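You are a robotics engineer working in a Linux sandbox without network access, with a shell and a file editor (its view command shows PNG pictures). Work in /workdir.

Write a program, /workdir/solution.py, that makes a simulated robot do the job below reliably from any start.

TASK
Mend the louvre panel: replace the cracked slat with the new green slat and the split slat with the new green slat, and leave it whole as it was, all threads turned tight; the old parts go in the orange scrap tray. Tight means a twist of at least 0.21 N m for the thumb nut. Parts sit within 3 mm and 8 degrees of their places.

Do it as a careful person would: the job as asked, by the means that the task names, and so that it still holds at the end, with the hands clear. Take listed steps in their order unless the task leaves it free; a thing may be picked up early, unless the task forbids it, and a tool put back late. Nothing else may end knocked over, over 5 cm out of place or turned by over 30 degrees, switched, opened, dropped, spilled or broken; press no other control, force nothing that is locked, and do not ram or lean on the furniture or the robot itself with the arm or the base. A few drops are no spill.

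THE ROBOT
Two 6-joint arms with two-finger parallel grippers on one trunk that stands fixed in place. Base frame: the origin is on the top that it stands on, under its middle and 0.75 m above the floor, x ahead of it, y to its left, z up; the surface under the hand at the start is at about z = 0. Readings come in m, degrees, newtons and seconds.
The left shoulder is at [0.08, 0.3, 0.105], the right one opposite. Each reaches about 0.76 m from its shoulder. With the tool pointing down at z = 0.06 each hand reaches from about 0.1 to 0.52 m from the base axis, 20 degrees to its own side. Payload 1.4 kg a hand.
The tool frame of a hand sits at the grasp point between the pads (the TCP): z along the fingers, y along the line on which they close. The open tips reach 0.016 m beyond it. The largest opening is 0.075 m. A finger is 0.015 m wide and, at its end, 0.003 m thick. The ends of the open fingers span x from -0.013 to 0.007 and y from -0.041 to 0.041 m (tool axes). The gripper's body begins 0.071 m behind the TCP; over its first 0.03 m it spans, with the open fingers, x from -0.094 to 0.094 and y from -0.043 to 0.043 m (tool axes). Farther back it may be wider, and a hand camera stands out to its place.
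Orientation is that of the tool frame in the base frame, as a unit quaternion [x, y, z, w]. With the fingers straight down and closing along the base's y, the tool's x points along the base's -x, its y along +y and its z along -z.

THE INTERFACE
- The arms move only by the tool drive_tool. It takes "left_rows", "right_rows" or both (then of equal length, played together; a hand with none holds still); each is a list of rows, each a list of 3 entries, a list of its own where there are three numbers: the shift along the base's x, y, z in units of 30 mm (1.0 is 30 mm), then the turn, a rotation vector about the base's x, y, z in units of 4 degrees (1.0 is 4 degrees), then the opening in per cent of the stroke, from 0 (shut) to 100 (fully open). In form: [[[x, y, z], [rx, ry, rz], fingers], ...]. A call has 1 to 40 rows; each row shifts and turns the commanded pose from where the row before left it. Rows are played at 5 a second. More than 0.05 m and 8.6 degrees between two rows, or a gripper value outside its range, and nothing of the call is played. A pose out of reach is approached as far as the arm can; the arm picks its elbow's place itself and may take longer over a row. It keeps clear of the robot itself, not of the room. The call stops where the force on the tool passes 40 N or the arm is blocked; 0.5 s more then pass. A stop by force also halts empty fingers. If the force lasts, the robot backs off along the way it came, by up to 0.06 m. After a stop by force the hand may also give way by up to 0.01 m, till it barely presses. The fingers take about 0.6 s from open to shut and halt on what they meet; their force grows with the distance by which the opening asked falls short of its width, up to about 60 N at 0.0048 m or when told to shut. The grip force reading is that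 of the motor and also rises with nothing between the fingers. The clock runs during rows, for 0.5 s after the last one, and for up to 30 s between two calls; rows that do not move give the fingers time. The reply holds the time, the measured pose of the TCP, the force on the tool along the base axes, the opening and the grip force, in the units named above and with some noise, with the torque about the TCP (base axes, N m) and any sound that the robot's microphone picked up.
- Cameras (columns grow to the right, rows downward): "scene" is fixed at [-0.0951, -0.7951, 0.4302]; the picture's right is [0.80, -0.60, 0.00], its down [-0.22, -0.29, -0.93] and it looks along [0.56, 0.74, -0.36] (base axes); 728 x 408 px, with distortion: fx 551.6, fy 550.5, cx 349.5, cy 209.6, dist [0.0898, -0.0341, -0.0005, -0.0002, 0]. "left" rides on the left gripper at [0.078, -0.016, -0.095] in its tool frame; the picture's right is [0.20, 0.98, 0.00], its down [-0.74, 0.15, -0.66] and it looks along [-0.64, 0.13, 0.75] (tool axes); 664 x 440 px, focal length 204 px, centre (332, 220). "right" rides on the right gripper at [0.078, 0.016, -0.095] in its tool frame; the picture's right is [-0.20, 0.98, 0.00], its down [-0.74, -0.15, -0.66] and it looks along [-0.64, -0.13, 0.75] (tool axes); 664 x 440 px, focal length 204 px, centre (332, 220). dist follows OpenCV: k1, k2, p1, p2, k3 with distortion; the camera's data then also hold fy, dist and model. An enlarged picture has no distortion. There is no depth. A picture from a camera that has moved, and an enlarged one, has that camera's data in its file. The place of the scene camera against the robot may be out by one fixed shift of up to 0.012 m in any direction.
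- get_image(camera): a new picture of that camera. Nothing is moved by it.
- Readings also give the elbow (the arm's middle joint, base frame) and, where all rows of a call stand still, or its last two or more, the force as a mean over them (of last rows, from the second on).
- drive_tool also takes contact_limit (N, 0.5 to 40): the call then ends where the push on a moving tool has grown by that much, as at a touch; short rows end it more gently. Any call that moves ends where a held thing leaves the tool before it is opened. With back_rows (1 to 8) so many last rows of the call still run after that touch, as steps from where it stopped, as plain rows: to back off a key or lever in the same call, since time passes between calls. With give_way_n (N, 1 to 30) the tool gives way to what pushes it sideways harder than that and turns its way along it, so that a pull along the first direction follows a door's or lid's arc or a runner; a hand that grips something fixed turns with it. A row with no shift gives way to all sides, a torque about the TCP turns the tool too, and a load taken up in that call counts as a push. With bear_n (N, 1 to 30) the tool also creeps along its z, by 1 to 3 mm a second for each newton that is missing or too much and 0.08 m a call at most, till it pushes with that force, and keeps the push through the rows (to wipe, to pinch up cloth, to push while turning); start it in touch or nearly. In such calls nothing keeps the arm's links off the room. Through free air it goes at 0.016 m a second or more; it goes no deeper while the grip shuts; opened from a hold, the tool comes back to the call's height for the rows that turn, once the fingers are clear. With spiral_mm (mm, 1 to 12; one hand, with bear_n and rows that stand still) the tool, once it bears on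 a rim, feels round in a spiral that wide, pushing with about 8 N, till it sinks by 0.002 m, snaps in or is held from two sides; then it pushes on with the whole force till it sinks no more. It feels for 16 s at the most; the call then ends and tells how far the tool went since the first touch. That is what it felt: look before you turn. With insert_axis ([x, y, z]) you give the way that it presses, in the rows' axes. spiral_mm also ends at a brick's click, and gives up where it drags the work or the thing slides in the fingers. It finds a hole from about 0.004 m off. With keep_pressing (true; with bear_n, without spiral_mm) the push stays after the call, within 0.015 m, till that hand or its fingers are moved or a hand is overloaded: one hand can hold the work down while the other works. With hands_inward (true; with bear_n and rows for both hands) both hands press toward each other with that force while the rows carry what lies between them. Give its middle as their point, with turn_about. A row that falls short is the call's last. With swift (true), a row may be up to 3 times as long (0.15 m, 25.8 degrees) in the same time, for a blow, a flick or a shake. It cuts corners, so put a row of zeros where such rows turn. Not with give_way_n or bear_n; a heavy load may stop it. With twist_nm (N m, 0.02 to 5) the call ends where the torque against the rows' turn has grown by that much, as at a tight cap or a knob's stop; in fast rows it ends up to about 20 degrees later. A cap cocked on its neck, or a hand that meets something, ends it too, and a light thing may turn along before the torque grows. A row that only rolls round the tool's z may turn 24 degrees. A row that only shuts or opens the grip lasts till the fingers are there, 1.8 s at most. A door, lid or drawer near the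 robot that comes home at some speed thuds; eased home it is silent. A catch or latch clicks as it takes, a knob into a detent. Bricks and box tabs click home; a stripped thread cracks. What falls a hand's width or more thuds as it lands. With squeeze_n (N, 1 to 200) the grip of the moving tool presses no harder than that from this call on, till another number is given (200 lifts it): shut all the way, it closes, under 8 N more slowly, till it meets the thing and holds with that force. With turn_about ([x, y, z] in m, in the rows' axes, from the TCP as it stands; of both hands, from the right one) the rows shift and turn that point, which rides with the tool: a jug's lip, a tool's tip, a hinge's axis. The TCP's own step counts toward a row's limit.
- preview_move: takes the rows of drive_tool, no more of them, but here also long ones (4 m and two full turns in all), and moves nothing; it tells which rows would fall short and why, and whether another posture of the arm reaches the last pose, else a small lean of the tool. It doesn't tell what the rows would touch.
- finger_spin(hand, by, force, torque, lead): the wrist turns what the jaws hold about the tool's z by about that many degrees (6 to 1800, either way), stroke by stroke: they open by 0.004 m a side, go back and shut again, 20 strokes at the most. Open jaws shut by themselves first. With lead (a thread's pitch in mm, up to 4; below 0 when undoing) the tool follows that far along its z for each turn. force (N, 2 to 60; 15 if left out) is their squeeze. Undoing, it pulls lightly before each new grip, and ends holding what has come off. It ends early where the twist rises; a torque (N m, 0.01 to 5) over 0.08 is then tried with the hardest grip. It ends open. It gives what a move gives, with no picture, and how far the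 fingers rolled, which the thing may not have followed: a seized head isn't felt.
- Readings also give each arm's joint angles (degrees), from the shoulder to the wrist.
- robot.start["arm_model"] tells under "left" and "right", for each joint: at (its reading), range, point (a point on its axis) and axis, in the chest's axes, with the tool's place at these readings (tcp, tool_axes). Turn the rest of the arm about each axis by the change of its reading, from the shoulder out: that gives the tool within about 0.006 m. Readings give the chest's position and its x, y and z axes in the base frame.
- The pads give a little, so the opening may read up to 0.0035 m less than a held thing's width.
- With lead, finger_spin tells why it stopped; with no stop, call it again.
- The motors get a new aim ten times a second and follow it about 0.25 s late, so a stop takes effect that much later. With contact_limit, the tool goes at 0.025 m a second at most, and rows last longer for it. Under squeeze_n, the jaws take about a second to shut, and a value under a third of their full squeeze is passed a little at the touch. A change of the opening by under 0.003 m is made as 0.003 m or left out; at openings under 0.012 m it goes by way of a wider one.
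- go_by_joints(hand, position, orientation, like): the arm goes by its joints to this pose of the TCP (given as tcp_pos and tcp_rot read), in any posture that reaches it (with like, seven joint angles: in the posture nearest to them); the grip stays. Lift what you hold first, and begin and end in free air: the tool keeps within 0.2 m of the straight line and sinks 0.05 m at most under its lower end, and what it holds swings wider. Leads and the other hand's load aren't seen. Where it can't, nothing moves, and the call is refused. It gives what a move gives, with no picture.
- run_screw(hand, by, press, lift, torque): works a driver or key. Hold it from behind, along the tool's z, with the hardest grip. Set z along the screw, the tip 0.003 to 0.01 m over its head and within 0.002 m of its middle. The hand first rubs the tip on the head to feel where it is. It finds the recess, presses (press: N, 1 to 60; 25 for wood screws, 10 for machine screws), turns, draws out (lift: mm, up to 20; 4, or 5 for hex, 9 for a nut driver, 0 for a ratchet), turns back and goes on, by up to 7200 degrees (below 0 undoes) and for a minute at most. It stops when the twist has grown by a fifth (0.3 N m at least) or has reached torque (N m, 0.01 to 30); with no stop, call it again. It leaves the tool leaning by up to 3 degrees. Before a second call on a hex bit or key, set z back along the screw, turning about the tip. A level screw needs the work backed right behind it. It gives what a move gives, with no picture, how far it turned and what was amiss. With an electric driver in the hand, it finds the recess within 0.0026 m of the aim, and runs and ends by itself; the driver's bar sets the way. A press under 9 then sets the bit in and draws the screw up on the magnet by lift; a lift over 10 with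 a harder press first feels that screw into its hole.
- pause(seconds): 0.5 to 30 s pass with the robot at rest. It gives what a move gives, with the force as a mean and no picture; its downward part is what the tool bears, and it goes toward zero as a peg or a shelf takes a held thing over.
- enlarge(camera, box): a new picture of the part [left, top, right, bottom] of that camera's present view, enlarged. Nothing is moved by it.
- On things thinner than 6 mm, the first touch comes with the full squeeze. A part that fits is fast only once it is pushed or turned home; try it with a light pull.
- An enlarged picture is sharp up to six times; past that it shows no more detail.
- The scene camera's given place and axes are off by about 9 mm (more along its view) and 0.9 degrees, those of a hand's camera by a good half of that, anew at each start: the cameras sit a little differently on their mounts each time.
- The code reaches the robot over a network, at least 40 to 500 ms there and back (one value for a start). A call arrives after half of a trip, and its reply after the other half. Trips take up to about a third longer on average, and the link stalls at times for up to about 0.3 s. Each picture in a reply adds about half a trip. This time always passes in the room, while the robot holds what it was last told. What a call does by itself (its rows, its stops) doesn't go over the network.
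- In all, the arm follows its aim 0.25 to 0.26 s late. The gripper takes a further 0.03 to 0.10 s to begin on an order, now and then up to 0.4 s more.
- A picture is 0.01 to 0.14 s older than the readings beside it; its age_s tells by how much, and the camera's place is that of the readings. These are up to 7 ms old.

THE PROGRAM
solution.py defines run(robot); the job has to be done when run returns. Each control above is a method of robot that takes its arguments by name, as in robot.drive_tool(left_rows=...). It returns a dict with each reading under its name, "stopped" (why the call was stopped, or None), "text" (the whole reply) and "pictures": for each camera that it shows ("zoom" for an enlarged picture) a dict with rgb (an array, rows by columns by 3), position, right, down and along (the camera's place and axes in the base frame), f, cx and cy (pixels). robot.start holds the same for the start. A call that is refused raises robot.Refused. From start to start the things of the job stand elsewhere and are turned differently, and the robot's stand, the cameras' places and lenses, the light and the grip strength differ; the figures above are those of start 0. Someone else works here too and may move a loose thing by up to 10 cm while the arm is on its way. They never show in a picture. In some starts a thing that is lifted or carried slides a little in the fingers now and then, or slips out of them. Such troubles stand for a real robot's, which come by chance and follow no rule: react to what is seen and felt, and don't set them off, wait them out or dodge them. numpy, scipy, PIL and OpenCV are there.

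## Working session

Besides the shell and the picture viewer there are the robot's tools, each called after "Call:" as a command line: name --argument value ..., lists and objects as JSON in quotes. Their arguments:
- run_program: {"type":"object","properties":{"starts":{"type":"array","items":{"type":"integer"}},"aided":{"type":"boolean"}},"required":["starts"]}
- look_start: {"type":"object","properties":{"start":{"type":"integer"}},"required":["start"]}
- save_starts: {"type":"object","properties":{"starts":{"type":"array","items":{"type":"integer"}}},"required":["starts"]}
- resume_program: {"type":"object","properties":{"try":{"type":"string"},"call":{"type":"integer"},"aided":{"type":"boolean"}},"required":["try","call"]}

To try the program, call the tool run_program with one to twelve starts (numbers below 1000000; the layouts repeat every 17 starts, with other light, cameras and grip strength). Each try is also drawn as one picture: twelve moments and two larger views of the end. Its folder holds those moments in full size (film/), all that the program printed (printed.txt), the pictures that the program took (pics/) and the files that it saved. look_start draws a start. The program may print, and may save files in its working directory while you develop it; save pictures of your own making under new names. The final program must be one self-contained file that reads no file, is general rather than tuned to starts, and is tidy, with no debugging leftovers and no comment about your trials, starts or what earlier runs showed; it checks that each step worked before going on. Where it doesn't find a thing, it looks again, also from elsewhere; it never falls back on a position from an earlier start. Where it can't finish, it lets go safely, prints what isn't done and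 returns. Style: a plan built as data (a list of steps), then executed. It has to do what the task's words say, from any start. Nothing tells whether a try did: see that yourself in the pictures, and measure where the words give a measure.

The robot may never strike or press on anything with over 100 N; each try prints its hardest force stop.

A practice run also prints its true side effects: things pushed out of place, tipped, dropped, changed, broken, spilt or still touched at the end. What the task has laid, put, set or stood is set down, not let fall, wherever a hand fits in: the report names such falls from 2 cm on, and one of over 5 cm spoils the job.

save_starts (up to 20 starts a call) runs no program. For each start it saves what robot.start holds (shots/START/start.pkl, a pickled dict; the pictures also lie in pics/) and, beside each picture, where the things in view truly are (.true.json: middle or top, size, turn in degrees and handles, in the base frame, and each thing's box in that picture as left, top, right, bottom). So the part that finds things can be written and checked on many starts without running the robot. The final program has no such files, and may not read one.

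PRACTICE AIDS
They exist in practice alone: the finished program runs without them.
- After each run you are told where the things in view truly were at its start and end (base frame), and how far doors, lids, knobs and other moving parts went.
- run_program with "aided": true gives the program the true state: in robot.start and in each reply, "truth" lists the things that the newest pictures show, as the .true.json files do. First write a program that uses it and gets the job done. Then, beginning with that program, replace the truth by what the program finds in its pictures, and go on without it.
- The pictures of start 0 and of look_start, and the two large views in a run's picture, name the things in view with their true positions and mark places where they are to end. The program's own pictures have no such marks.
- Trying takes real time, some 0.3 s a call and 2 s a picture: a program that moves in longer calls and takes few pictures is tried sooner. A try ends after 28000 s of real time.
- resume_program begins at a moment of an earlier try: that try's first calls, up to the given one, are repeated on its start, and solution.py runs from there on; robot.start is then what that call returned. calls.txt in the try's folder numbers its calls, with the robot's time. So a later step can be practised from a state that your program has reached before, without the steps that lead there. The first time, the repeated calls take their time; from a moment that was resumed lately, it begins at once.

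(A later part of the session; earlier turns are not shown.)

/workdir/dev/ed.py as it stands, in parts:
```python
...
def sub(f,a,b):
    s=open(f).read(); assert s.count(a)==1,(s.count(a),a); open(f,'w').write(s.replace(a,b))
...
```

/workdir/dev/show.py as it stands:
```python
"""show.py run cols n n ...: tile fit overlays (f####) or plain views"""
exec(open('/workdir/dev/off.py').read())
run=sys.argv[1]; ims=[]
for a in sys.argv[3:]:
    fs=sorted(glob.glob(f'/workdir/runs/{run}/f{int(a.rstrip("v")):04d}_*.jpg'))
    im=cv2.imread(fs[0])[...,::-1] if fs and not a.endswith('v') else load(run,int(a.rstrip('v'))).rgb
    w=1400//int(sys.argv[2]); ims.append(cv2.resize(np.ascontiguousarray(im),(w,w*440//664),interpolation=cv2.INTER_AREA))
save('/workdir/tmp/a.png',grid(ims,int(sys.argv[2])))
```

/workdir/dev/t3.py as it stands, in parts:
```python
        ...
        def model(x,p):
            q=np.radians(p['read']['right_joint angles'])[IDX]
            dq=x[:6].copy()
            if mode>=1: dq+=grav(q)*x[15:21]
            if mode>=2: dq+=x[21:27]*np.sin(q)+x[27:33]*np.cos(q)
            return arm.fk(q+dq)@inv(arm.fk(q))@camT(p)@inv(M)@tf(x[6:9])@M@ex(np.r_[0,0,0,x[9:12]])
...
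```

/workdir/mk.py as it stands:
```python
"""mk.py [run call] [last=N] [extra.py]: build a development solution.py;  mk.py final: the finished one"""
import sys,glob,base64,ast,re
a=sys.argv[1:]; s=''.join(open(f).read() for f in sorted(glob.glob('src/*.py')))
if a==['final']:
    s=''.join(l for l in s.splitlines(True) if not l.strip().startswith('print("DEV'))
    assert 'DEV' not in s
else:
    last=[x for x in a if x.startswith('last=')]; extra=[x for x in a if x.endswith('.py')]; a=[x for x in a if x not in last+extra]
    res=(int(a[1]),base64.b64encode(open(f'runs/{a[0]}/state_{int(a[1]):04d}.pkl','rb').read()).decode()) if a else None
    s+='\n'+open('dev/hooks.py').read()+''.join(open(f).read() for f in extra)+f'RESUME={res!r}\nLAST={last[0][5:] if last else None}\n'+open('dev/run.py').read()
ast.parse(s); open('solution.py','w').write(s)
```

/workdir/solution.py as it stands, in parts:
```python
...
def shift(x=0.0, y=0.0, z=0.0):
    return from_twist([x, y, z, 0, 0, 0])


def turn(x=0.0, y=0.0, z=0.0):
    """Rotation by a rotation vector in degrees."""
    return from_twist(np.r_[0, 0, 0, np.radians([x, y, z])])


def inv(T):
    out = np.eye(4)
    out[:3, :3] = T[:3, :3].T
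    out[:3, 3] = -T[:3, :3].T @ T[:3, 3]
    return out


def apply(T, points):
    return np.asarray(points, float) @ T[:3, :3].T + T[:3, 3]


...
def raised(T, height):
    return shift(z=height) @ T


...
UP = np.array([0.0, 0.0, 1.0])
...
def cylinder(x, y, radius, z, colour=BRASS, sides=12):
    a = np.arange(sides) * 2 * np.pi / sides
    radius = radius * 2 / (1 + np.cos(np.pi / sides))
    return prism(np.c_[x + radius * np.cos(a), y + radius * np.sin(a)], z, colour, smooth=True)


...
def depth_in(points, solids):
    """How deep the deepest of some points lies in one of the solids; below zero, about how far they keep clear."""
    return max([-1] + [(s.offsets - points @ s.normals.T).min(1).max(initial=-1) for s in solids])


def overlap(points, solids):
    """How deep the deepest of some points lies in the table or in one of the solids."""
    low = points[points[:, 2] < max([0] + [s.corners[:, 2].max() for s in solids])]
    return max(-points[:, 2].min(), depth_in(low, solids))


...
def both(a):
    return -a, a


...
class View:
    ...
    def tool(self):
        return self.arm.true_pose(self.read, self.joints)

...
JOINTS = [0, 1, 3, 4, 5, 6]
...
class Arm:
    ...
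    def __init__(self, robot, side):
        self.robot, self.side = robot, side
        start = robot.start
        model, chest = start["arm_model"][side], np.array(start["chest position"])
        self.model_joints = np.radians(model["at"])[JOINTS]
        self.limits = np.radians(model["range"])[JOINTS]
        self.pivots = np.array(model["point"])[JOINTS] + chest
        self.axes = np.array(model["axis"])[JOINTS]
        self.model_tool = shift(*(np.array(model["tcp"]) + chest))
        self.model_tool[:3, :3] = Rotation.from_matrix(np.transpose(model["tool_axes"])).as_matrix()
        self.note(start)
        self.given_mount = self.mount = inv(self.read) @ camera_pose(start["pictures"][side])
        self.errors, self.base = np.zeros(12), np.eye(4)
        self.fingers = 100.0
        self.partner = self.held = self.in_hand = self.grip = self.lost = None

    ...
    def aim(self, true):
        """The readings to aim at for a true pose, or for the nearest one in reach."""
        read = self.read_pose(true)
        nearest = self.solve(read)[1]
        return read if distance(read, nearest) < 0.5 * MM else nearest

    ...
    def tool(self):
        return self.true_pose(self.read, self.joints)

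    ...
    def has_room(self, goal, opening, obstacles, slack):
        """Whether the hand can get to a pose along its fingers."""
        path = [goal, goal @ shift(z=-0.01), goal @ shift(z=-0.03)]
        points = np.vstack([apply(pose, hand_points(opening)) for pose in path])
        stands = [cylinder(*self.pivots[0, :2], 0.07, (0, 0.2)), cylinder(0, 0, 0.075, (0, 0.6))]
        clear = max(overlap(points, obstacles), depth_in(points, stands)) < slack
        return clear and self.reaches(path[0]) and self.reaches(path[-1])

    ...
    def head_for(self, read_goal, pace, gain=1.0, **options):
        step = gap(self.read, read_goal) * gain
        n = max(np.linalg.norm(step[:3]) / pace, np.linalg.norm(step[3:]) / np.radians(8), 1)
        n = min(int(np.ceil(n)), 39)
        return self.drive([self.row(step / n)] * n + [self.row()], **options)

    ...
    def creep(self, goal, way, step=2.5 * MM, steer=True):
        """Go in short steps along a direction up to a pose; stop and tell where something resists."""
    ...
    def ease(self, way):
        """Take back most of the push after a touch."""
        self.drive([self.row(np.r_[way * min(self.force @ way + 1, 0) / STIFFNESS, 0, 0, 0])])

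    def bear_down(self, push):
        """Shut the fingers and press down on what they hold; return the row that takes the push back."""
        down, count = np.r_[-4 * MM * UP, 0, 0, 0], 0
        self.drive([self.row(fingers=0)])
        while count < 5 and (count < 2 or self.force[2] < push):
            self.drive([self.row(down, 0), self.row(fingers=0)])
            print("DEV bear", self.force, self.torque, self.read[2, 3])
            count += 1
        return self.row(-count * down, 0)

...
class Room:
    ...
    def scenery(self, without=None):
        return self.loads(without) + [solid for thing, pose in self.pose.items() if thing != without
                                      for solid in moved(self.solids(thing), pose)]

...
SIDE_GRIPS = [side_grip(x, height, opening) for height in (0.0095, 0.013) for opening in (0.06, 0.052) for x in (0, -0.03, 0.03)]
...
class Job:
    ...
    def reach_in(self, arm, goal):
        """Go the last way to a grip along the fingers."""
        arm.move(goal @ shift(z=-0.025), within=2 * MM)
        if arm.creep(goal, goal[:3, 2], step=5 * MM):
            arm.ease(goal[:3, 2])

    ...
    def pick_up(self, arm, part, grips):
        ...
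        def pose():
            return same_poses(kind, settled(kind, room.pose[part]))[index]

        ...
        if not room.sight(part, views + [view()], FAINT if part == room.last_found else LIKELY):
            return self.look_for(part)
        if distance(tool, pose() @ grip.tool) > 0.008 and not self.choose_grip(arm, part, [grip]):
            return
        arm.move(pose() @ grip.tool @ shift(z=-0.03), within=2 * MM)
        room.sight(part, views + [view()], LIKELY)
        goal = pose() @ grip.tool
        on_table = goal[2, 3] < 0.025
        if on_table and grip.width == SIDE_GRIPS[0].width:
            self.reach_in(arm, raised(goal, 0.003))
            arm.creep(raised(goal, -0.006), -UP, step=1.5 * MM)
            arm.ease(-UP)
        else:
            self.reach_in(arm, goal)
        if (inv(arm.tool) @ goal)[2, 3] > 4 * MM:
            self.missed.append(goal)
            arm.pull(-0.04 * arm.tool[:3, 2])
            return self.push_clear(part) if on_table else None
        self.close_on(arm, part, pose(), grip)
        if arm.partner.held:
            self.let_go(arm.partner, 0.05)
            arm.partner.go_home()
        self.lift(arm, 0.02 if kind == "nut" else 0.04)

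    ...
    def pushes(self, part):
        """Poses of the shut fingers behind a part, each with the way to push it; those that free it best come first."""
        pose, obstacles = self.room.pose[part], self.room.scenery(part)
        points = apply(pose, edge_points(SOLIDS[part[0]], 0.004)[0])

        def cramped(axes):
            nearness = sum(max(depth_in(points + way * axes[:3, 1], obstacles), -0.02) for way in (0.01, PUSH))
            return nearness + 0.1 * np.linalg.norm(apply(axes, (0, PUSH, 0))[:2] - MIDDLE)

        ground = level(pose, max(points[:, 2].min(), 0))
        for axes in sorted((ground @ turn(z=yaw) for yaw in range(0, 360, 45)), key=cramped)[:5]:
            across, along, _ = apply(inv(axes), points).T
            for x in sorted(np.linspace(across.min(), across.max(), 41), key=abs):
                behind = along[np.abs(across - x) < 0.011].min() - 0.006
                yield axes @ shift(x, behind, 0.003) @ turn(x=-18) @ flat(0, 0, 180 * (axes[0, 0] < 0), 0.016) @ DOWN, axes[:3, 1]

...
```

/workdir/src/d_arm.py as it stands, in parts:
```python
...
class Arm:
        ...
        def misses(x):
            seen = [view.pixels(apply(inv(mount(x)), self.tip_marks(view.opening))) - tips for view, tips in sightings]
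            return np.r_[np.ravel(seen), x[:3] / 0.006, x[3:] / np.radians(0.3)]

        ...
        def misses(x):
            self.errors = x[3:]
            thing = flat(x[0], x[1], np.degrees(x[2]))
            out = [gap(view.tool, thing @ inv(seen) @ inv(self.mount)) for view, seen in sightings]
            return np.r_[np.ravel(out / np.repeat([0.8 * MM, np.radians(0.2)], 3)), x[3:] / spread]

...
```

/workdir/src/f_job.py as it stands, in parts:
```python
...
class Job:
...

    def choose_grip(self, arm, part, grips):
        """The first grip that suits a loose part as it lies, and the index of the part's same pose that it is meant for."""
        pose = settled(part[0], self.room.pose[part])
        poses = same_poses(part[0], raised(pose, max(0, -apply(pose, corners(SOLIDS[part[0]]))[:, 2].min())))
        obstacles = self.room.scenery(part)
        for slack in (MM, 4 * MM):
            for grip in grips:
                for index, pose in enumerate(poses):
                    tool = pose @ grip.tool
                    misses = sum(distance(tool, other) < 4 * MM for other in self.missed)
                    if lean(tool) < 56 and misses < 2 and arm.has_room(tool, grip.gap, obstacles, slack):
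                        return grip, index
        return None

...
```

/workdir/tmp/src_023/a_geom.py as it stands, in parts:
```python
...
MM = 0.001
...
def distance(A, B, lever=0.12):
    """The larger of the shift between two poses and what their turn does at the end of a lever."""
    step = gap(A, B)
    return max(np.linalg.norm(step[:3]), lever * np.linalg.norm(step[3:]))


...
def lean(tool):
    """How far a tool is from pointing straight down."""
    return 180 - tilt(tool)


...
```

```bash
cd /workdir && awk '/^#51[89] /||/^#5[23][0-9] /||/^#54[0-6] /||/^#55[7-9] /||/^#56[0-9] /' runs/024_start72/log.txt | cut -c1-200; python3 dev/show.py 024_start72 3 510 511 514 517 2>&1 | tail -3; ls runs/024_start72 | grep -E "^f05[12][0-9]"
```

```text
#518 t=735.2 left n=2 {} pos [283.5 264.1 115.9] F [0.4, 0.9, -0.1] T [-0.05, 0.02, -0.03] open 60.0 grip 0 
#519 t=736.4 left n=3 {} pos [275.9 226.9  96.1] F [-1.4, 0.2, -0.4] T [0.0, -0.02, -0.03] open 60.0 grip 0 
#520 t=737.4 left n=2 {} pos [276.5 226.   79. ] F [0.6, -0.2, 0.5] T [0.04, 0.04, -0.01] open 60.0 grip 0 
#522 t=738.8 left n=3 {} pos [275.6 263.1  64.8] F [0.8, -0.3, -0.2] T [-0.01, 0.0, 0.02] open 60.0 grip 0 
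#524 t=740.0 left n=2 {} pos [276.1 264.7  48.6] F [0.1, 0.4, -0.7] T [-0.01, 0.0, 0.01] open 60.0 grip 0 
#525 t=741.0 left n=2 {} pos [275.7 265.5  46.8] F [-0.2, -1.2, 3.2] T [0.1, -0.03, 0.03] open 60.0 grip 0 
#527 t=742.3 left n=2 {} pos [275.8 265.4  46.7] F [0.3, 0.2, 4.5] T [0.14, -0.04, -0.02] open 60.0 grip 0 
#528 t=743.3 left n=2 {} pos [275.8 265.3  46.6] F [0.7, -1.2, 6.5] T [0.18, 0.02, -0.03] open 60.0 grip 0 
#529 t=744.5 left n=3 {} pos [275.9 265.4  46.5] F [1.5, 0.0, 9.2] T [0.29, -0.04, 0.02] open 60.0 grip 0 
#530 t=745.3 left n=1 {} pos [275.9 265.4  46.6] F [0.1, -0.9, 6.8] T [0.21, 0.02, -0.03] open 60.0 grip 0 
#531 t=746.3 left n=2 {} pos [275.9 265.3  46.5] F [-0.1, -1.3, 10.8] T [0.31, -0.04, -0.08] open 60.0 grip 0 
#532 t=747.1 left n=1 {} pos [275.9 265.4  46.7] F [-0.4, -0.5, 4.4] T [0.16, -0.02, -0.05] open 60.0 grip 0 
#533 t=750.1 left n=12 {'contact_limit': 9.0} pos [274.4 265.8  77.5] F [0.0, -0.2, -1.0] T [0.01, -0.01, 0.01] open 60.0 grip 0 
#534 t=751.7 left n=2 {} pos [274.7 265.9  78.9] F [-0.4, -0.5, -0.7] T [0.0, -0.01, -0.02] open 0.0 grip 40 
#535 t=752.7 left n=2 {} pos [274.9 265.4  95.1] F [-0.2, 0.4, 0.5] T [-0.02, 0.01, 0.01] open 0.0 grip 40 
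#536 t=755.9 left n=13 {} pos [347.1 267.5  92.7] F [1.1, -0.3, -0.3] T [0.04, 0.05, 0.01] open 0.0 grip 40 
#537 t=757.1 left n=3 {} pos [347.5 269.1  64.3] F [0.5, -0.7, 0.9] T [-0.02, 0.01, -0.01] open 0.0 grip 40 
#538 t=758.3 left n=3 {} pos [354.8 268.5  37.7] F [-0.2, -0.3, 0.1] T [-0.02, 0.02, 0.04] open 0.0 grip 40 
#539 t=759.5 left n=3 {} pos [357.1 268.2  33.2] F [0.4, -0.4, 1.1] T [-0.01, 0.05, 0.03] open 0.0 grip 40 
#540 t=760.8 left n=3 {} pos [358.1 268.4  29.3] F [2.0, -1.3, 1.3] T [-0.02, 0.03, -0.03] open 0.0 grip 40 
#541 t=762.0 left n=3 {} pos [360.7 268.9  28.6] F [-1.3, -0.1, 4.7] T [-0.01, 0.03, 0.03] open 0.0 grip 40 
#542 t=762.8 left n=1 {} pos [360.6 268.6  28.7] F [-1.0, -0.9, 3.5] T [-0.04, 0.03, -0.01] open 0.0 grip 40 
#543 t=765.8 left n=12 {'contact_limit': 9.0} pos [329.2 267.5  28.8] F [1.3, 0.4, 0.1] T [0.0, -0.08, -0.03] open 0.0 grip 40 
#544 t=767.0 left n=3 {'contact_limit': 9.0} pos [329.7 268.4  28.9] F [-2.0, 0.7, 3.0] T [0.0, 0.02, -0.04] open 0.0 grip 41 
#545 t=770.8 left n=16 {'contact_limit': 9.0} pos [305.1 269.9  78.6] F [0.1, 0.7, 1.0] T [0.02, 0.01, 0.0] open 0.0 grip 40 
#546 t=772.2 left n=2 {} pos [305.2 268.8  79.6] F [-0.2, -0.3, -0.7] T [0.01, -0.01, 0.0] open 75.0 grip 0 
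#557 t=786.6 left n=2 {} pos [256.7 312.1 114.6] F [0.3, 0.5, -0.6] T [0.01, 0.04, -0.02] open 60.0 grip 0 
#558 t=788.2 left n=5 {} pos [255.1 227.4  96.1] F [0.0, -0.6, 0.1] T [0.0, 0.0, -0.04] open 60.0 grip 0 
#559 t=789.2 left n=2 {} pos [256.4 226.8  78.5] F [0.1, 0.7, 0.1] T [-0.03, 0.04, -0.02] open 60.0 grip 0 
#561 t=790.6 left n=3 {} pos [254.8 266.3  63.4] F [0.8, -0.5, -0.8] T [-0.01, 0.02, -0.01] open 60.0 grip 0 
#563 t=792.9 left n=2 {} pos [254.1 265.5  47.2] F [1.0, 1.0, 0.5] T [-0.02, 0.0, 0.02] open 60.0 grip 0 
#565 t=795.3 left n=2 {} pos [254.2 265.   46.9] F [-0.9, 0.0, 2.3] T [0.07, -0.04, -0.01] open 60.0 grip 0 
#566 t=796.5 left n=3 {} pos [254.1 264.9  46.3] F [0.2, 0.6, 5.4] T [0.17, -0.05, 0.0] open 60.0 grip 0 
#567 t=797.3 left n=1 {} pos [254.1 264.9  46.3] F [0.1, 0.1, 6.0] T [0.16, 0.0, 0.05] open 60.0 grip 0 
#568 t=798.3 left n=2 {} pos [254.  264.6  46.1] F [0.7, 0.6, 6.2] T [0.2, -0.01, 0.03] open 60.0 grip 1 
#569 t=799.1 left n=1 {} pos [254.  264.6  46.2] F [-0.4, 1.1, 4.7] T [0.18, -0.02, 0.0] open 60.0 grip 0 
f0510_119.jpg
f0510_122.jpg
f0511_125_seek.jpg
f0513_120.jpg
f0513_123.jpg
f0514_126_seek.jpg
f0516_121.jpg
f0516_124.jpg
f0517_127_seek.jpg
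f0521_128.jpg
f0521_130.jpg
f0523_129.jpg
f0526_131.jpg
```

```bash
cd /workdir && python3 dev/show.py 024_start72 2 510 523 526 521v 2>&1 | tail -3
```

```text
(no output)
```

View /workdir/tmp/a.png

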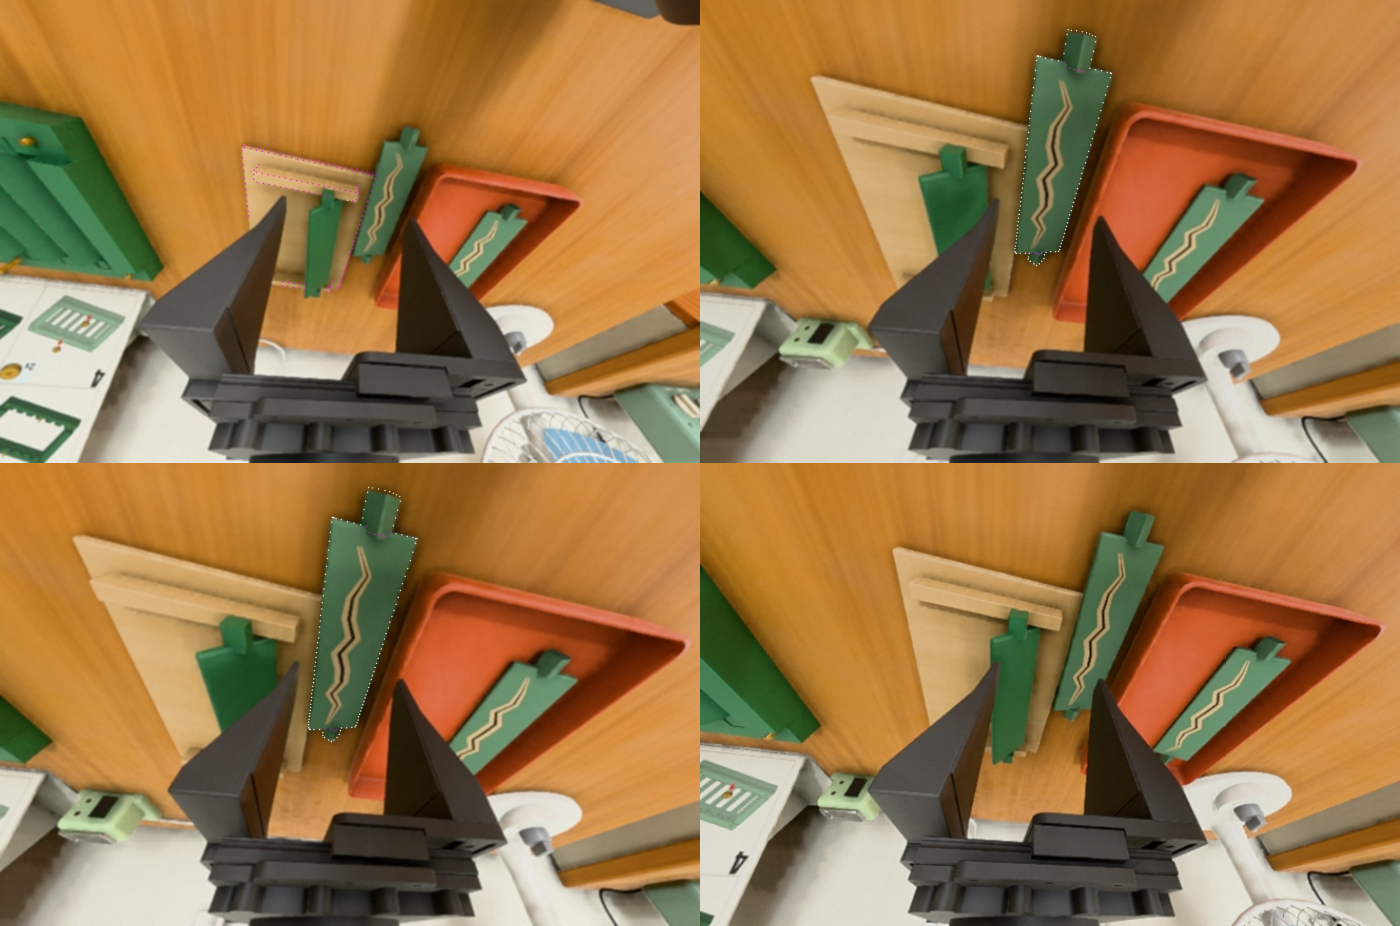

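```bash
cd /workdir && cp -r src tmp/src_024 && cat dev/ed.py && python3 - <<'E'
import sys; sys.path.insert(0,'dev')
from ed import *
sub(J,'''        for slack in (MM, 4 * MM):
            for grip in grips:
''','''        for slack, in_order in ((MM, grips), (4 * MM, sorted(grips, key=lambda grip: grip.gap))):
            for grip in in_order:
''')
E
python3 mk.py 024_start72 517 last=11 && grep -n "^51[5-9]" runs/024_start72/calls.txt | cut -c1-150; head -c 600 runs/024_start72/calls.txt; ls runs/024_start72 | grep -v -E "^(v|f|s)[0-9]" 
```

```text
G,B,V,A,R,J,P=['/workdir/src/'+n+'.py' for n in('a_geom','b_parts','c_vision','d_arm','e_room','f_job','g_plan')]
def sub(f,a,b):
    s=open(f).read(); assert s.count(a)==1,(s.count(a),a); open(f,'w').write(s.replace(a,b))
def between(f,a,b,new):
    s=open(f).read(); assert s.count(a)==1,(s.count(a),a); i=s.index(a); j=s.index(b,i); open(f,'w').write(s[:i]+new+s[j:])
515:515 728.5 s drive_tool
516:516 728.6 s get_image
517:517 728.7 s enlarge
518:518 735.2 s drive_tool
519:519 736.4 s drive_tool
1 2.6 s drive_tool
2 5.2 s drive_tool
3 5.3 s get_image
4 13.0 s drive_tool
5 14.2 s drive_tool
6 14.3 s get_image
7 15.7 s drive_tool
8 15.8 s enlarge
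9 17.1 s drive_tool
10 17.2 s enlarge
11 18.4 s drive_tool
12 22.0 s drive_tool
13 22.1 s get_image
14 26.2 s drive_tool
15 26.3 s get_image
16 29.0 s drive_tool
17 29.1 s get_image
18 32.6 s drive_tool
19 32.6 s get_image
20 35.1 s drive_tool
21 35.2 s get_image
22 38.0 s drive_tool
23 38.0 s get_image
24 40.9 s drive_tool
25 41.0 s get_image
26 42.6 s drive_tool
27 42.7 s get_image
28 46.7 s drive_tool
29 48.3 s drive_tool
30 49.5 s drive_toocalls.txt
film
film.png
log.txt
out.txt
pics
printed.txt
solution.py
state_0000.pkl
state_0025.pkl
state_0027.pkl
state_0048.pkl
state_0056.pkl
state_0141.pkl
state_0236.pkl
state_0269.pkl
state_0303.pkl
state_0387.pkl
state_0442.pkl
state_0517.pkl
state_0706.pkl
state_0854.pkl
state_0895.pkl
state_1034.pkl
state_1109.pkl
state_1242.pkl
```

Call:
resume_program --try "024_start72" --call 517 --aided true

```text
start 72: the program ran to its end; ended at 4007 s after 2241 calls; force stops 0; side effects: none; picture: runs/025_start72/film.png
truly, at the start (base frame, m): green louvre frame middle [0.349, -0.173, 0.025], turned -91.0 degrees; green slat middle [0.345, -0.073, 0.021], turned -91.0 degrees; green slat middle [0.34, 0.208, 0.03], turned -92.0 degrees; green slat middle [0.344, -0.153, 0.021], turned -91.0 degrees; green slat middle [0.343, -0.193, 0.021], turned -91.0 degrees; green slat middle [0.338, 0.146, 0.03], turned -92.0 degrees; green slat middle [0.342, -0.273, 0.021], turned -91.0 degrees; cover strip middle [0.253, -0.172, 0.032], turned -91.0 degrees; cover strip middle [0.433, -0.175, 0.032], turned -91.0 degrees; thumb nut middle [0.253, -0.172, 0.044], turned -91.0 degrees; thumb nut middle [0.433, -0.175, 0.044], turned -91.0 degrees; cracked slat middle [0.344, -0.113, 0.021], turned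 -91.0 degrees; split slat middle [0.343, -0.233, 0.021], turned -91.0 degrees; orange scrap tray top [0.328, 0.368, 0.004], turned -89.0 degrees; orange scrap tray middle [0.328, 0.368, 0.015], turned -89.0 degrees; slat rest middle [0.339, 0.177, 0.012], turned -92.0 degrees
truly, at the end (base frame, m): green louvre frame middle [0.35, -0.175, 0.025], turned -91.0 degrees; green slat middle [0.345, -0.074, 0.021], turned -91.0 degrees; green slat middle [0.339, 0.194, 0.03], turned -85.0 degrees; green slat middle [0.344, -0.154, 0.021], turned -91.0 degrees; green slat middle [0.344, -0.194, 0.021], turned -91.0 degrees; green slat middle [0.346, -0.115, 0.021], turned -91.0 degrees; green slat middle [0.343, -0.274, 0.021], turned -91.0 degrees; cover strip middle [0.274, -0.454, 0.005], turned -180.0 degrees; cover strip middle [0.275, -0.384, 0.005], turned 172.0 degrees; thumb nut middle [0.189, -0.129, 0.007], turned 80.0 degrees; thumb nut middle [0.461, -0.418, 0.007], turned 83.0 degrees; cracked slat middle [0.323, 0.411, 0.012], turned -89.0 degrees; split slat middle [0.177, 0.235, 0.02], turned -94.0 degrees; orange scrap tray middle [0.323, 0.382, 0.015], turned -91.0 degrees; slat rest middle [0.34, 0.168, 0.012], turned -88.0 degrees; desk fan vanes middle [0.495, 0.56, 0.265], turned to 0.0 degrees (shut 0.0, open 180.0)
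truly, parts that move: desk fan speed dial turns from 0 (shut) to 120 (open) degrees: 0 at the start, 0 to 0 on the way, 0 at the end; mosquito heater switch turns from -7 (shut) to 7 (open) degrees: -7 at the start, -7 to -7 on the way, -7 at the end; desk fan vanes turns from 0 (shut) to 180 (open) degrees: 0 at the start, 0 to 0 on the way, 0 at the end
10 the left arm met something on its way 688
10 the left hand cannot get hold of a slat 838
10 the left arm met something on its way 926
10 the left hand cannot get hold of a slat 1237
10 the left hand cannot get hold of a slat 1617
10 the left hand cannot get hold of a slat 1997
10 the left hand cannot get hold of a slat 2377
10 the left hand cannot get hold of a slat 2757
FAILED lay the second damaged slat in the tray
```

```bash
cd /workdir && grep -v "stops so far" runs/025_start72/out.txt | grep -v "   fit" | head -70 | cut -c1-190; awk '/^#52[4-9] /||/^#53[0-6] /' runs/025_start72/log.txt | cut -c1-170
```

```text
=== step 10 lay the second damaged slat in the tray: call 517, clock 729, real 0
> choose_grip left ('slat', 1) #517
  grip ('[0.0 7.3 6.1 | -50.00 -0.00 0.00]', 0.052, 0) part [276.5 267.9 6.5 | 38.71 -1.45 0.21]
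> pick_up left ('slat', 1) #517
> choose_grip left ('slat', 1) #517
  grip ('[0.0 7.3 6.1 | -50.00 -0.00 0.00]', 0.052, 0) part [276.5 267.9 6.5 | 38.71 -1.45 0.21]
> push_clear ('slat', 1) #535
DEV push [-0.7093  0.7049  0.    ] [362.4 258.5 18.2 | -17.05 -7.10 44.80] [0.4 -0.4 -0.8 | 0.06 -0.21 -0.01]
> look_for ('slat', 1) #551
> locate ('slat', 1) #551
DEV seek [555, 558, 561] [('0.077 0.80', '[256.0 277.4 6.0 | 14.07 0.26 8.76]'), ('0.077 0.76', '[256.0 277.4 6.0 | 13.98 0.23 8.76]'), ('0.077 0.74', '[256.1 277.4 6.0 | 13.95 0.23 8.77]')]
  located ('slat', 1) [256.0 277.4 6.0 | 63.97 4.14 8.23] in frame [-94.4 449.6 5.6 | 63.87 4.49 8.91] []
> choose_grip left ('slat', 1) #561
  grip ('[30.0 7.3 6.1 | -50.00 -0.00 0.00]', 0.052, 0) part [256.0 277.4 6.0 | 63.97 4.14 8.23]
> pick_up left ('slat', 1) #561
> choose_grip left ('slat', 1) #561
  grip ('[30.0 7.3 6.1 | -50.00 -0.00 0.00]', 0.052, 0) part [256.0 277.4 6.0 | 63.97 4.14 8.23]
> push_clear ('slat', 1) #575
DEV push [-0.9882 -0.1529  0.    ] [343.3 290.7 18.2 | 14.87 -12.75 -80.49] [2.4 -0.4 1.0 | 0.08 -0.71 0.05]
> look_for ('slat', 1) #591
> locate ('slat', 1) #591
DEV seek [595, 598, 601] [('0.080 0.09', '[211.8 271.9 4.4 | 11.46 1.10 10.44]'), ('0.071 0.47', '[209.1 271.5 4.3 | 10.87 1.17 10.47]'), ('0.070 0.49', '[209.1 271.5 4.4 | 10.91 1.17 10.47]
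DEV seek [606, 609, 612] [('0.105 0.71', '[208.9 271.2 5.4 | 9.62 -0.75 10.21]'), ('0.104 0.61', '[208.9 271.3 5.1 | 11.13 -0.31 10.23]'), ('0.103 0.63', '[208.9 271.2 5.1 | 10.99 -0.38 10.2
  located ('slat', 1) [208.9 271.2 5.4 | 59.48 3.80 10.01] in frame [-141.4 442.9 4.9 | 59.38 4.12 10.70] []
> choose_grip left ('slat', 1) #612
  grip ('[30.0 7.3 6.1 | -50.00 -0.00 0.00]', 0.052, 0) part [208.9 271.2 5.4 | 59.48 3.80 10.01]
> pick_up left ('slat', 1) #612
> choose_grip left ('slat', 1) #612
  grip ('[30.0 7.3 6.1 | -50.00 -0.00 0.00]', 0.052, 0) part [208.9 271.2 5.4 | 59.48 3.80 10.01]
> push_clear ('slat', 1) #630
DEV push [-0.9846 -0.1746  0.    ] [296.5 286.4 18.2 | 14.97 -12.55 -79.24] [1.4 -0.1 0.2 | -0.04 -0.11 0.11]
> look_for ('slat', 1) #645
> locate ('slat', 1) #645
   #646 drive_tool left hand out of reach, approached as far as the arm can: row 10 (row 10: the arm would meet the robot's body; short by 0.007 m and 8.0 degrees)
   #647 drive_tool left hand out of reach, approached as far as the arm can: row 1 (row 1: the arm would meet the robot's body; short by 0.012 m and 6.0 degrees)
   #648 drive_tool left hand out of reach, approached as far as the arm can: row 1 (row 1: the arm would meet the robot's body; short by 0.014 m and 7.0 degrees)
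   #651 drive_tool left hand out of reach, approached as far as the arm can: row 1 (row 1: the arm would meet the robot's body; short by 0.021 m and 6.0 degrees)
   #652 drive_tool left hand out of reach, approached as far as the arm can: row 1 (row 1: the arm would meet the robot's body; short by 0.022 m and 6.0 degrees)
   #653 drive_tool left hand out of reach, approached as far as the arm can: row 1 (row 1: the arm would meet the robot's body; short by 0.017 m and 5.0 degrees)
   #656 drive_tool left hand out of reach, approached as far as the arm can: row 1 (row 1: the arm would meet the robot's body; short by 0.014 m and 6.0 degrees)
   #657 drive_tool left hand out of reach, approached as far as the arm can: row 1 (row 1: the arm would meet the robot's body; short by 0.015 m and 6.0 degrees)
   #658 drive_tool left hand out of reach, approached as far as the arm can: row 1 (row 1: the arm would meet the robot's body; short by 0.019 m and 7.0 degrees)
DEV seek [650, 655, 660] [('0.031 0.07', '[189.7 224.8 38.4 | 3.57 -18.73 -12.08]'), ('0.029 0.44', '[178.0 234.3 50.9 | 16.24 -20.99 -9.16]'), ('0.023 0.01', '[228.2 218.0 37.0 | -62.71 -7.
   #661 drive_tool left hand out of reach, approached as far as the arm can: row 3 (row 3: joint 4 at its end (1 is at the shoulder); short by 0.009 m and 1.0 degrees)
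DEV seek [666, 669, 672] [('0.104 0.20', '[191.4 269.3 4.1 | -10.17 0.77 -3.48]'), ('0.102 0.21', '[191.3 269.3 4.3 | -10.88 0.85 -3.44]'), ('0.101 0.73', '[188.7 269.6 5.6 | -13.57 0.18 -3.
  located ('slat', 1) [191.4 269.3 4.1 | 39.81 -0.78 -3.54] in frame [-158.9 440.7 3.6 | 39.74 -0.60 -2.82] []
> choose_grip left ('slat', 1) #672
  grip None part [191.4 269.3 4.1 | 39.81 -0.78 -3.54]
> shift_fallen ('slat', 1) #672
> choose_grip right ('slat', 1) #672
  grip None part [191.4 269.3 4.1 | 39.81 -0.78 -3.54]
> choose_grip left ('slat', 1) #672
  grip None part [191.4 269.3 4.1 | 39.81 -0.78 -3.54]
> push_clear ('slat', 1) #672
DEV push [-0.9981  0.0615  0.    ] [278.5 263.9 18.2 | -14.44 -13.57 85.70] [1.8 -0.1 0.7 | -0.03 -0.30 0.02]
> look_for ('slat', 1) #686
> locate ('slat', 1) #686
TROUBLE the left arm met something on its way #688
   #689 drive_tool stopped in row 8 (left hand): TOUCH
> locate ('slat', 1) #693
DEV seek [697, 700, 703] [('0.101 0.65', '[185.9 255.3 4.7 | -13.35 -1.62 8.76]'), ('0.098 0.14', '[187.9 255.5 4.2 | -13.19 -0.68 8.86]'), ('0.097 0.14', '[188.7 255.6 4.1 | -13.11 -0.51 8.
  located ('slat', 1) [185.9 255.3 4.7 | 36.55 2.26 8.75] in frame [-164.3 426.1 4.0 | 36.42 2.41 9.49] []
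> choose_grip left ('slat', 1) #703
  grip None part [185.9 255.3 4.7 | 36.55 2.26 8.75]
> shift_fallen ('slat', 1) #703
> choose_grip right ('slat', 1) #703
  grip None part [185.9 255.3 4.7 | 36.55 2.26 8.75]
> choose_grip left ('slat', 1) #703
  grip None part [185.9 255.3 4.7 | 36.55 2.26 8.75]
> push_clear ('slat', 1) #703
#524 t=735.7 left n=2 {} pos [276.  265.1  46.5] F [0.5, 0.1, -0.4] T [-0.01, 0.0, 0.04] open 52.0 grip 0 
#526 t=737.1 left n=2 {} pos [275.7 264.2  42.6] F [2.0, 0.3, -0.1] T [0.01, 0.04, -0.01] open 52.0 grip 0 
#527 t=738.3 left n=3 {} pos [277.  264.5  38.4] F [-0.8, 0.7, 1.1] T [-0.02, 0.03, 0.02] open 52.0 grip 0 
#528 t=739.5 left n=3 {} pos [275.  264.4  32.1] F [-1.1, 0.1, -0.6] T [0.02, -0.03, 0.0] open 52.0 grip 0 
#529 t=740.7 left n=3 {} pos [277.  264.1  28.5] F [-0.5, 0.1, 0.2] T [0.0, 0.04, 0.0] open 52.0 grip 0 
#530 t=742.0 left n=3 {} pos [275.9 264.6  23.6] F [0.3, 0.8, 0.9] T [-0.06, -0.02, 0.02] open 52.0 grip 0 
#531 t=743.2 left n=3 {} pos [276.1 264.8  23.4] F [0.7, 0.3, 5.6] T [-0.13, -0.05, -0.01] open 52.0 grip 0 
#532 t=744.0 left n=1 {} pos [276.1 264.8  23.4] F [0.1, 0.2, 6.0] T [-0.13, -0.03, -0.03] open 52.0 grip 0 
#533 t=745.0 left n=2 {} pos [275.8 264.2  23.4] F [2.0, -0.3, 6.2] T [-0.18, 0.01, -0.02] open 52.0 grip 0 
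#534 t=745.8 left n=1 {} pos [275.8 264.4  23.5] F [0.9, 1.2, 3.9] T [-0.15, 0.01, 0.01] open 52.0 grip 0 
#535 t=748.6 left n=11 {'contact_limit': 9.0} pos [274.4 264.8  56.6] F [0.3, 0.3, -0.9] T [-0.02, -0.02, 0.01] open 52.0 grip 0 
#536 t=751.1 left n=2 {} pos [274.3 265.   56.8] F [0.2, 0.6, -0.3] T [0.01, -0.03, -0.02] open 0.0 grip 40 
```

View /workdir/runs/025_start72/film.png

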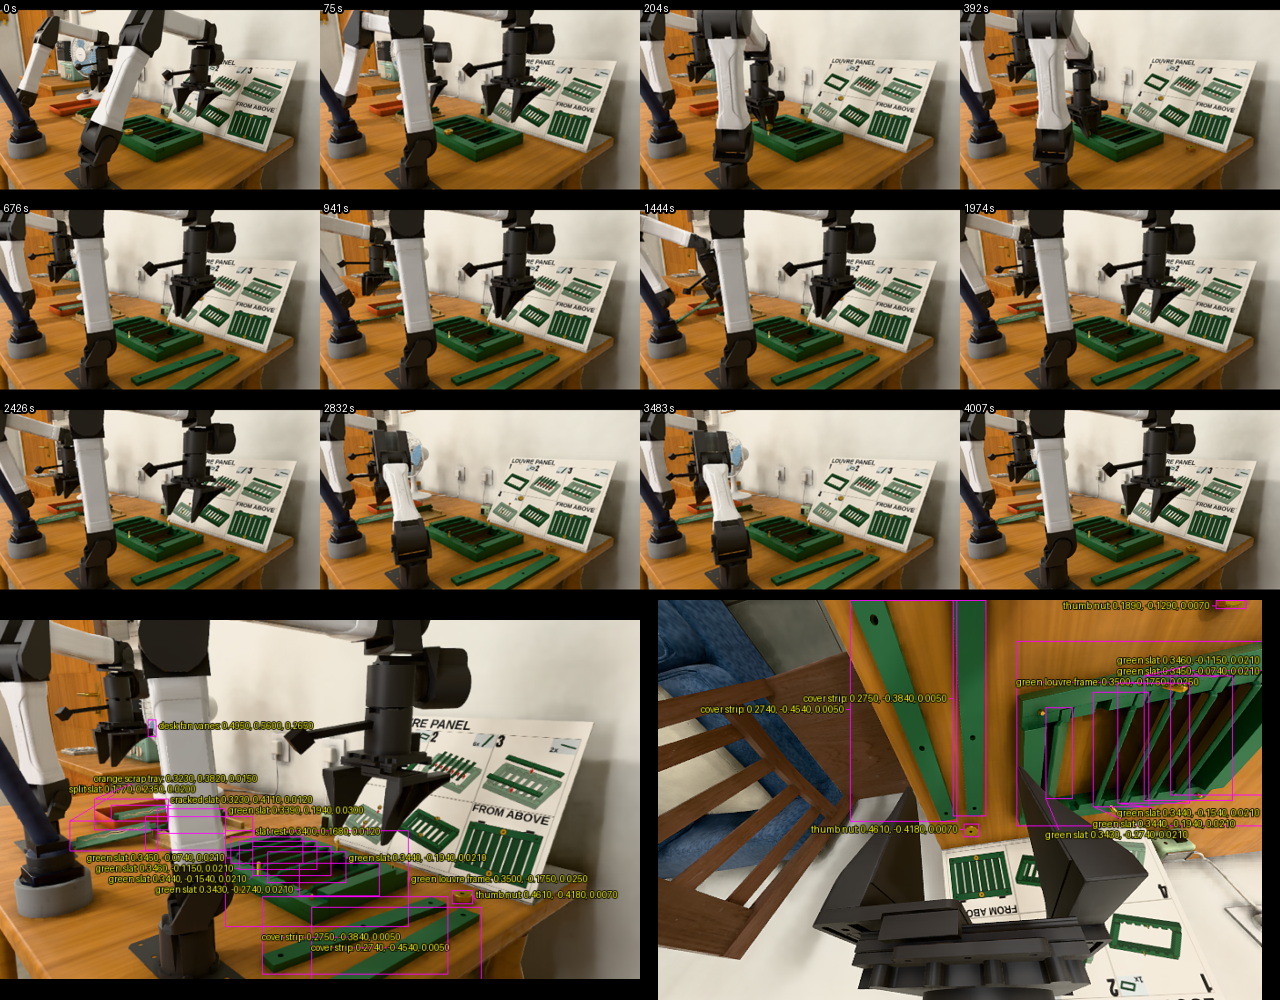

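```bash
cd /workdir && python3 - <<'E'
import sys; sys.path.insert(0,'dev')
from ed import *
sub(A,'''        stands = [cylinder(*self.pivots[0, :2], 0.07, (0, 0.2)), cylinder(0, 0, 0.075, (0, 0.6))]
        clear = max(overlap(points, obstacles), depth_in(points, stands)) < slack
''','''        clear = max(overlap(points, obstacles), depth_in(points, self.stands)) < slack
''')
sub(A,'''        self.axes = np.array(model["axis"])[JOINTS]
''','''        self.axes = np.array(model["axis"])[JOINTS]
        self.stands = [cylinder(*self.pivots[0, :2], 0.07, both(0.2)), cylinder(0, 0, 0.075, both(0.6))]
''')
sub(A,'''    def bear_down(self, push):
''','''    def rock(self, depth):
        """Lean the hand over the fingertip that bears on something, so that the other one comes down."""
        side = np.sign(self.tool[:3, 1] @ np.cross(UP, self.torque))
        tip = shift(0, side * self.opening / 2, 0.016)
        self.head_for(self.aim(self.tool @ tip @ turn(x=-side * np.degrees(depth / self.opening)) @ inv(tip)), MM)

    def bear_down(self, push):
''')
sub(J,'''        if on_table and grip.width == SIDE_GRIPS[0].width:
            self.reach_in(arm, raised(goal, 0.003))
            arm.creep(raised(goal, -0.006), -UP, step=1.5 * MM)
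            arm.ease(-UP)
        else:
            self.reach_in(arm, goal)
        if (inv(arm.tool) @ goal)[2, 3] > 4 * MM:
''','''        by_feel = on_table and grip.width == SIDE_GRIPS[0].width
        if by_feel:
            self.reach_in(arm, raised(goal, 0.003))
            arm.creep(raised(goal, -0.006), -UP, step=1.5 * MM)
            arm.ease(-UP)
        else:
            self.reach_in(arm, goal)
        short = (inv(arm.tool) @ goal)[2, 3]
        if by_feel and 4 * MM < short < 9 * MM and not self.missed:
            arm.rock(short - MM)
        elif short > 4 * MM:
''')
sub(J,'''        pose, obstacles = self.room.pose[part], self.room.scenery(part)
        points = apply(pose, edge_points''','''        pose, obstacles = self.room.pose[part], self.room.scenery(part) + self.right.stands + self.left.stands
        points = apply(pose, edge_points''')
E
echo "ATTEMPTS=2" > dev/two.py; python3 mk.py 024_start72 517 last=11 dev/two.py && python3 -c "
import ast;ast.parse(open('solution.py').read())"; grep -n "ATTEMPTS" solution.py
```

```text
1960:ATTEMPTS = 8
1965:    for attempt in range(ATTEMPTS):
2043:ATTEMPTS=2
2069:        for attempt in range(ATTEMPTS):
```

```bash
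cd /workdir && python3 - <<'E'
import sys; sys.path.insert(0,'dev')
from ed import *
sub(J,'''and not self.missed:
''','''and not self.misses(goal):
''')
sub(J,'''                    misses = sum(distance(tool, other) < 4 * MM for other in self.missed)
                    if lean(tool) < 56 and misses < 2 and''','''                    if lean(tool) < 56 and self.misses(tool) < 2 and''')
sub(J,'''    def choose_grip(self, arm, part, grips):
''','''    def misses(self, tool):
        """How often a grip has gone wrong with the tool at this pose."""
        return sum(distance(tool, other) < 4 * MM for other in self.missed)

    def choose_grip(self, arm, part, grips):
''')
E
echo "ATTEMPTS=1" > dev/two.py; python3 mk.py 024_start72 517 last=11 dev/two.py
```

```text
(no output)
```

Call:
resume_program --try "024_start72" --call 517 --aided true

```text
start 72: the program ran to its end; ended at 769 s after 35 calls; force stops 0; side effects: none; picture: runs/026_start72/film.png
truly, at the start (base frame, m): green louvre frame middle [0.349, -0.173, 0.025], turned -91.0 degrees; green slat middle [0.345, -0.073, 0.021], turned -91.0 degrees; green slat middle [0.34, 0.208, 0.03], turned -92.0 degrees; green slat middle [0.344, -0.153, 0.021], turned -91.0 degrees; green slat middle [0.343, -0.193, 0.021], turned -91.0 degrees; green slat middle [0.338, 0.146, 0.03], turned -92.0 degrees; green slat middle [0.342, -0.273, 0.021], turned -91.0 degrees; cover strip middle [0.253, -0.172, 0.032], turned -91.0 degrees; cover strip middle [0.433, -0.175, 0.032], turned -91.0 degrees; thumb nut middle [0.253, -0.172, 0.044], turned -91.0 degrees; thumb nut middle [0.433, -0.175, 0.044], turned -91.0 degrees; cracked slat middle [0.344, -0.113, 0.021], turned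 -91.0 degrees; split slat middle [0.343, -0.233, 0.021], turned -91.0 degrees; orange scrap tray top [0.328, 0.368, 0.004], turned -89.0 degrees; orange scrap tray middle [0.328, 0.368, 0.015], turned -89.0 degrees; slat rest middle [0.339, 0.177, 0.012], turned -92.0 degrees
truly, at the end (base frame, m): green louvre frame middle [0.35, -0.175, 0.025], turned -91.0 degrees; green slat middle [0.345, -0.074, 0.021], turned -91.0 degrees; green slat middle [0.34, 0.202, 0.03], turned -88.0 degrees; green slat middle [0.344, -0.154, 0.021], turned -91.0 degrees; green slat middle [0.344, -0.194, 0.021], turned -91.0 degrees; green slat middle [0.346, -0.115, 0.021], turned -91.0 degrees; green slat middle [0.343, -0.274, 0.021], turned -91.0 degrees; cover strip middle [0.274, -0.454, 0.005], turned -180.0 degrees; cover strip middle [0.275, -0.384, 0.005], turned 172.0 degrees; thumb nut middle [0.189, -0.129, 0.007], turned 80.0 degrees; thumb nut middle [0.461, -0.418, 0.007], turned 83.0 degrees; cracked slat middle [0.328, 0.406, 0.012], turned -89.0 degrees; split slat middle [0.328, 0.354, 0.012], turned 89.0 degrees; orange scrap tray top [0.328, 0.377, 0.004], turned -90.0 degrees; orange scrap tray middle [0.328, 0.377, 0.015], turned -90.0 degrees; slat rest middle [0.339, 0.177, 0.012], turned -92.0 degrees
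```

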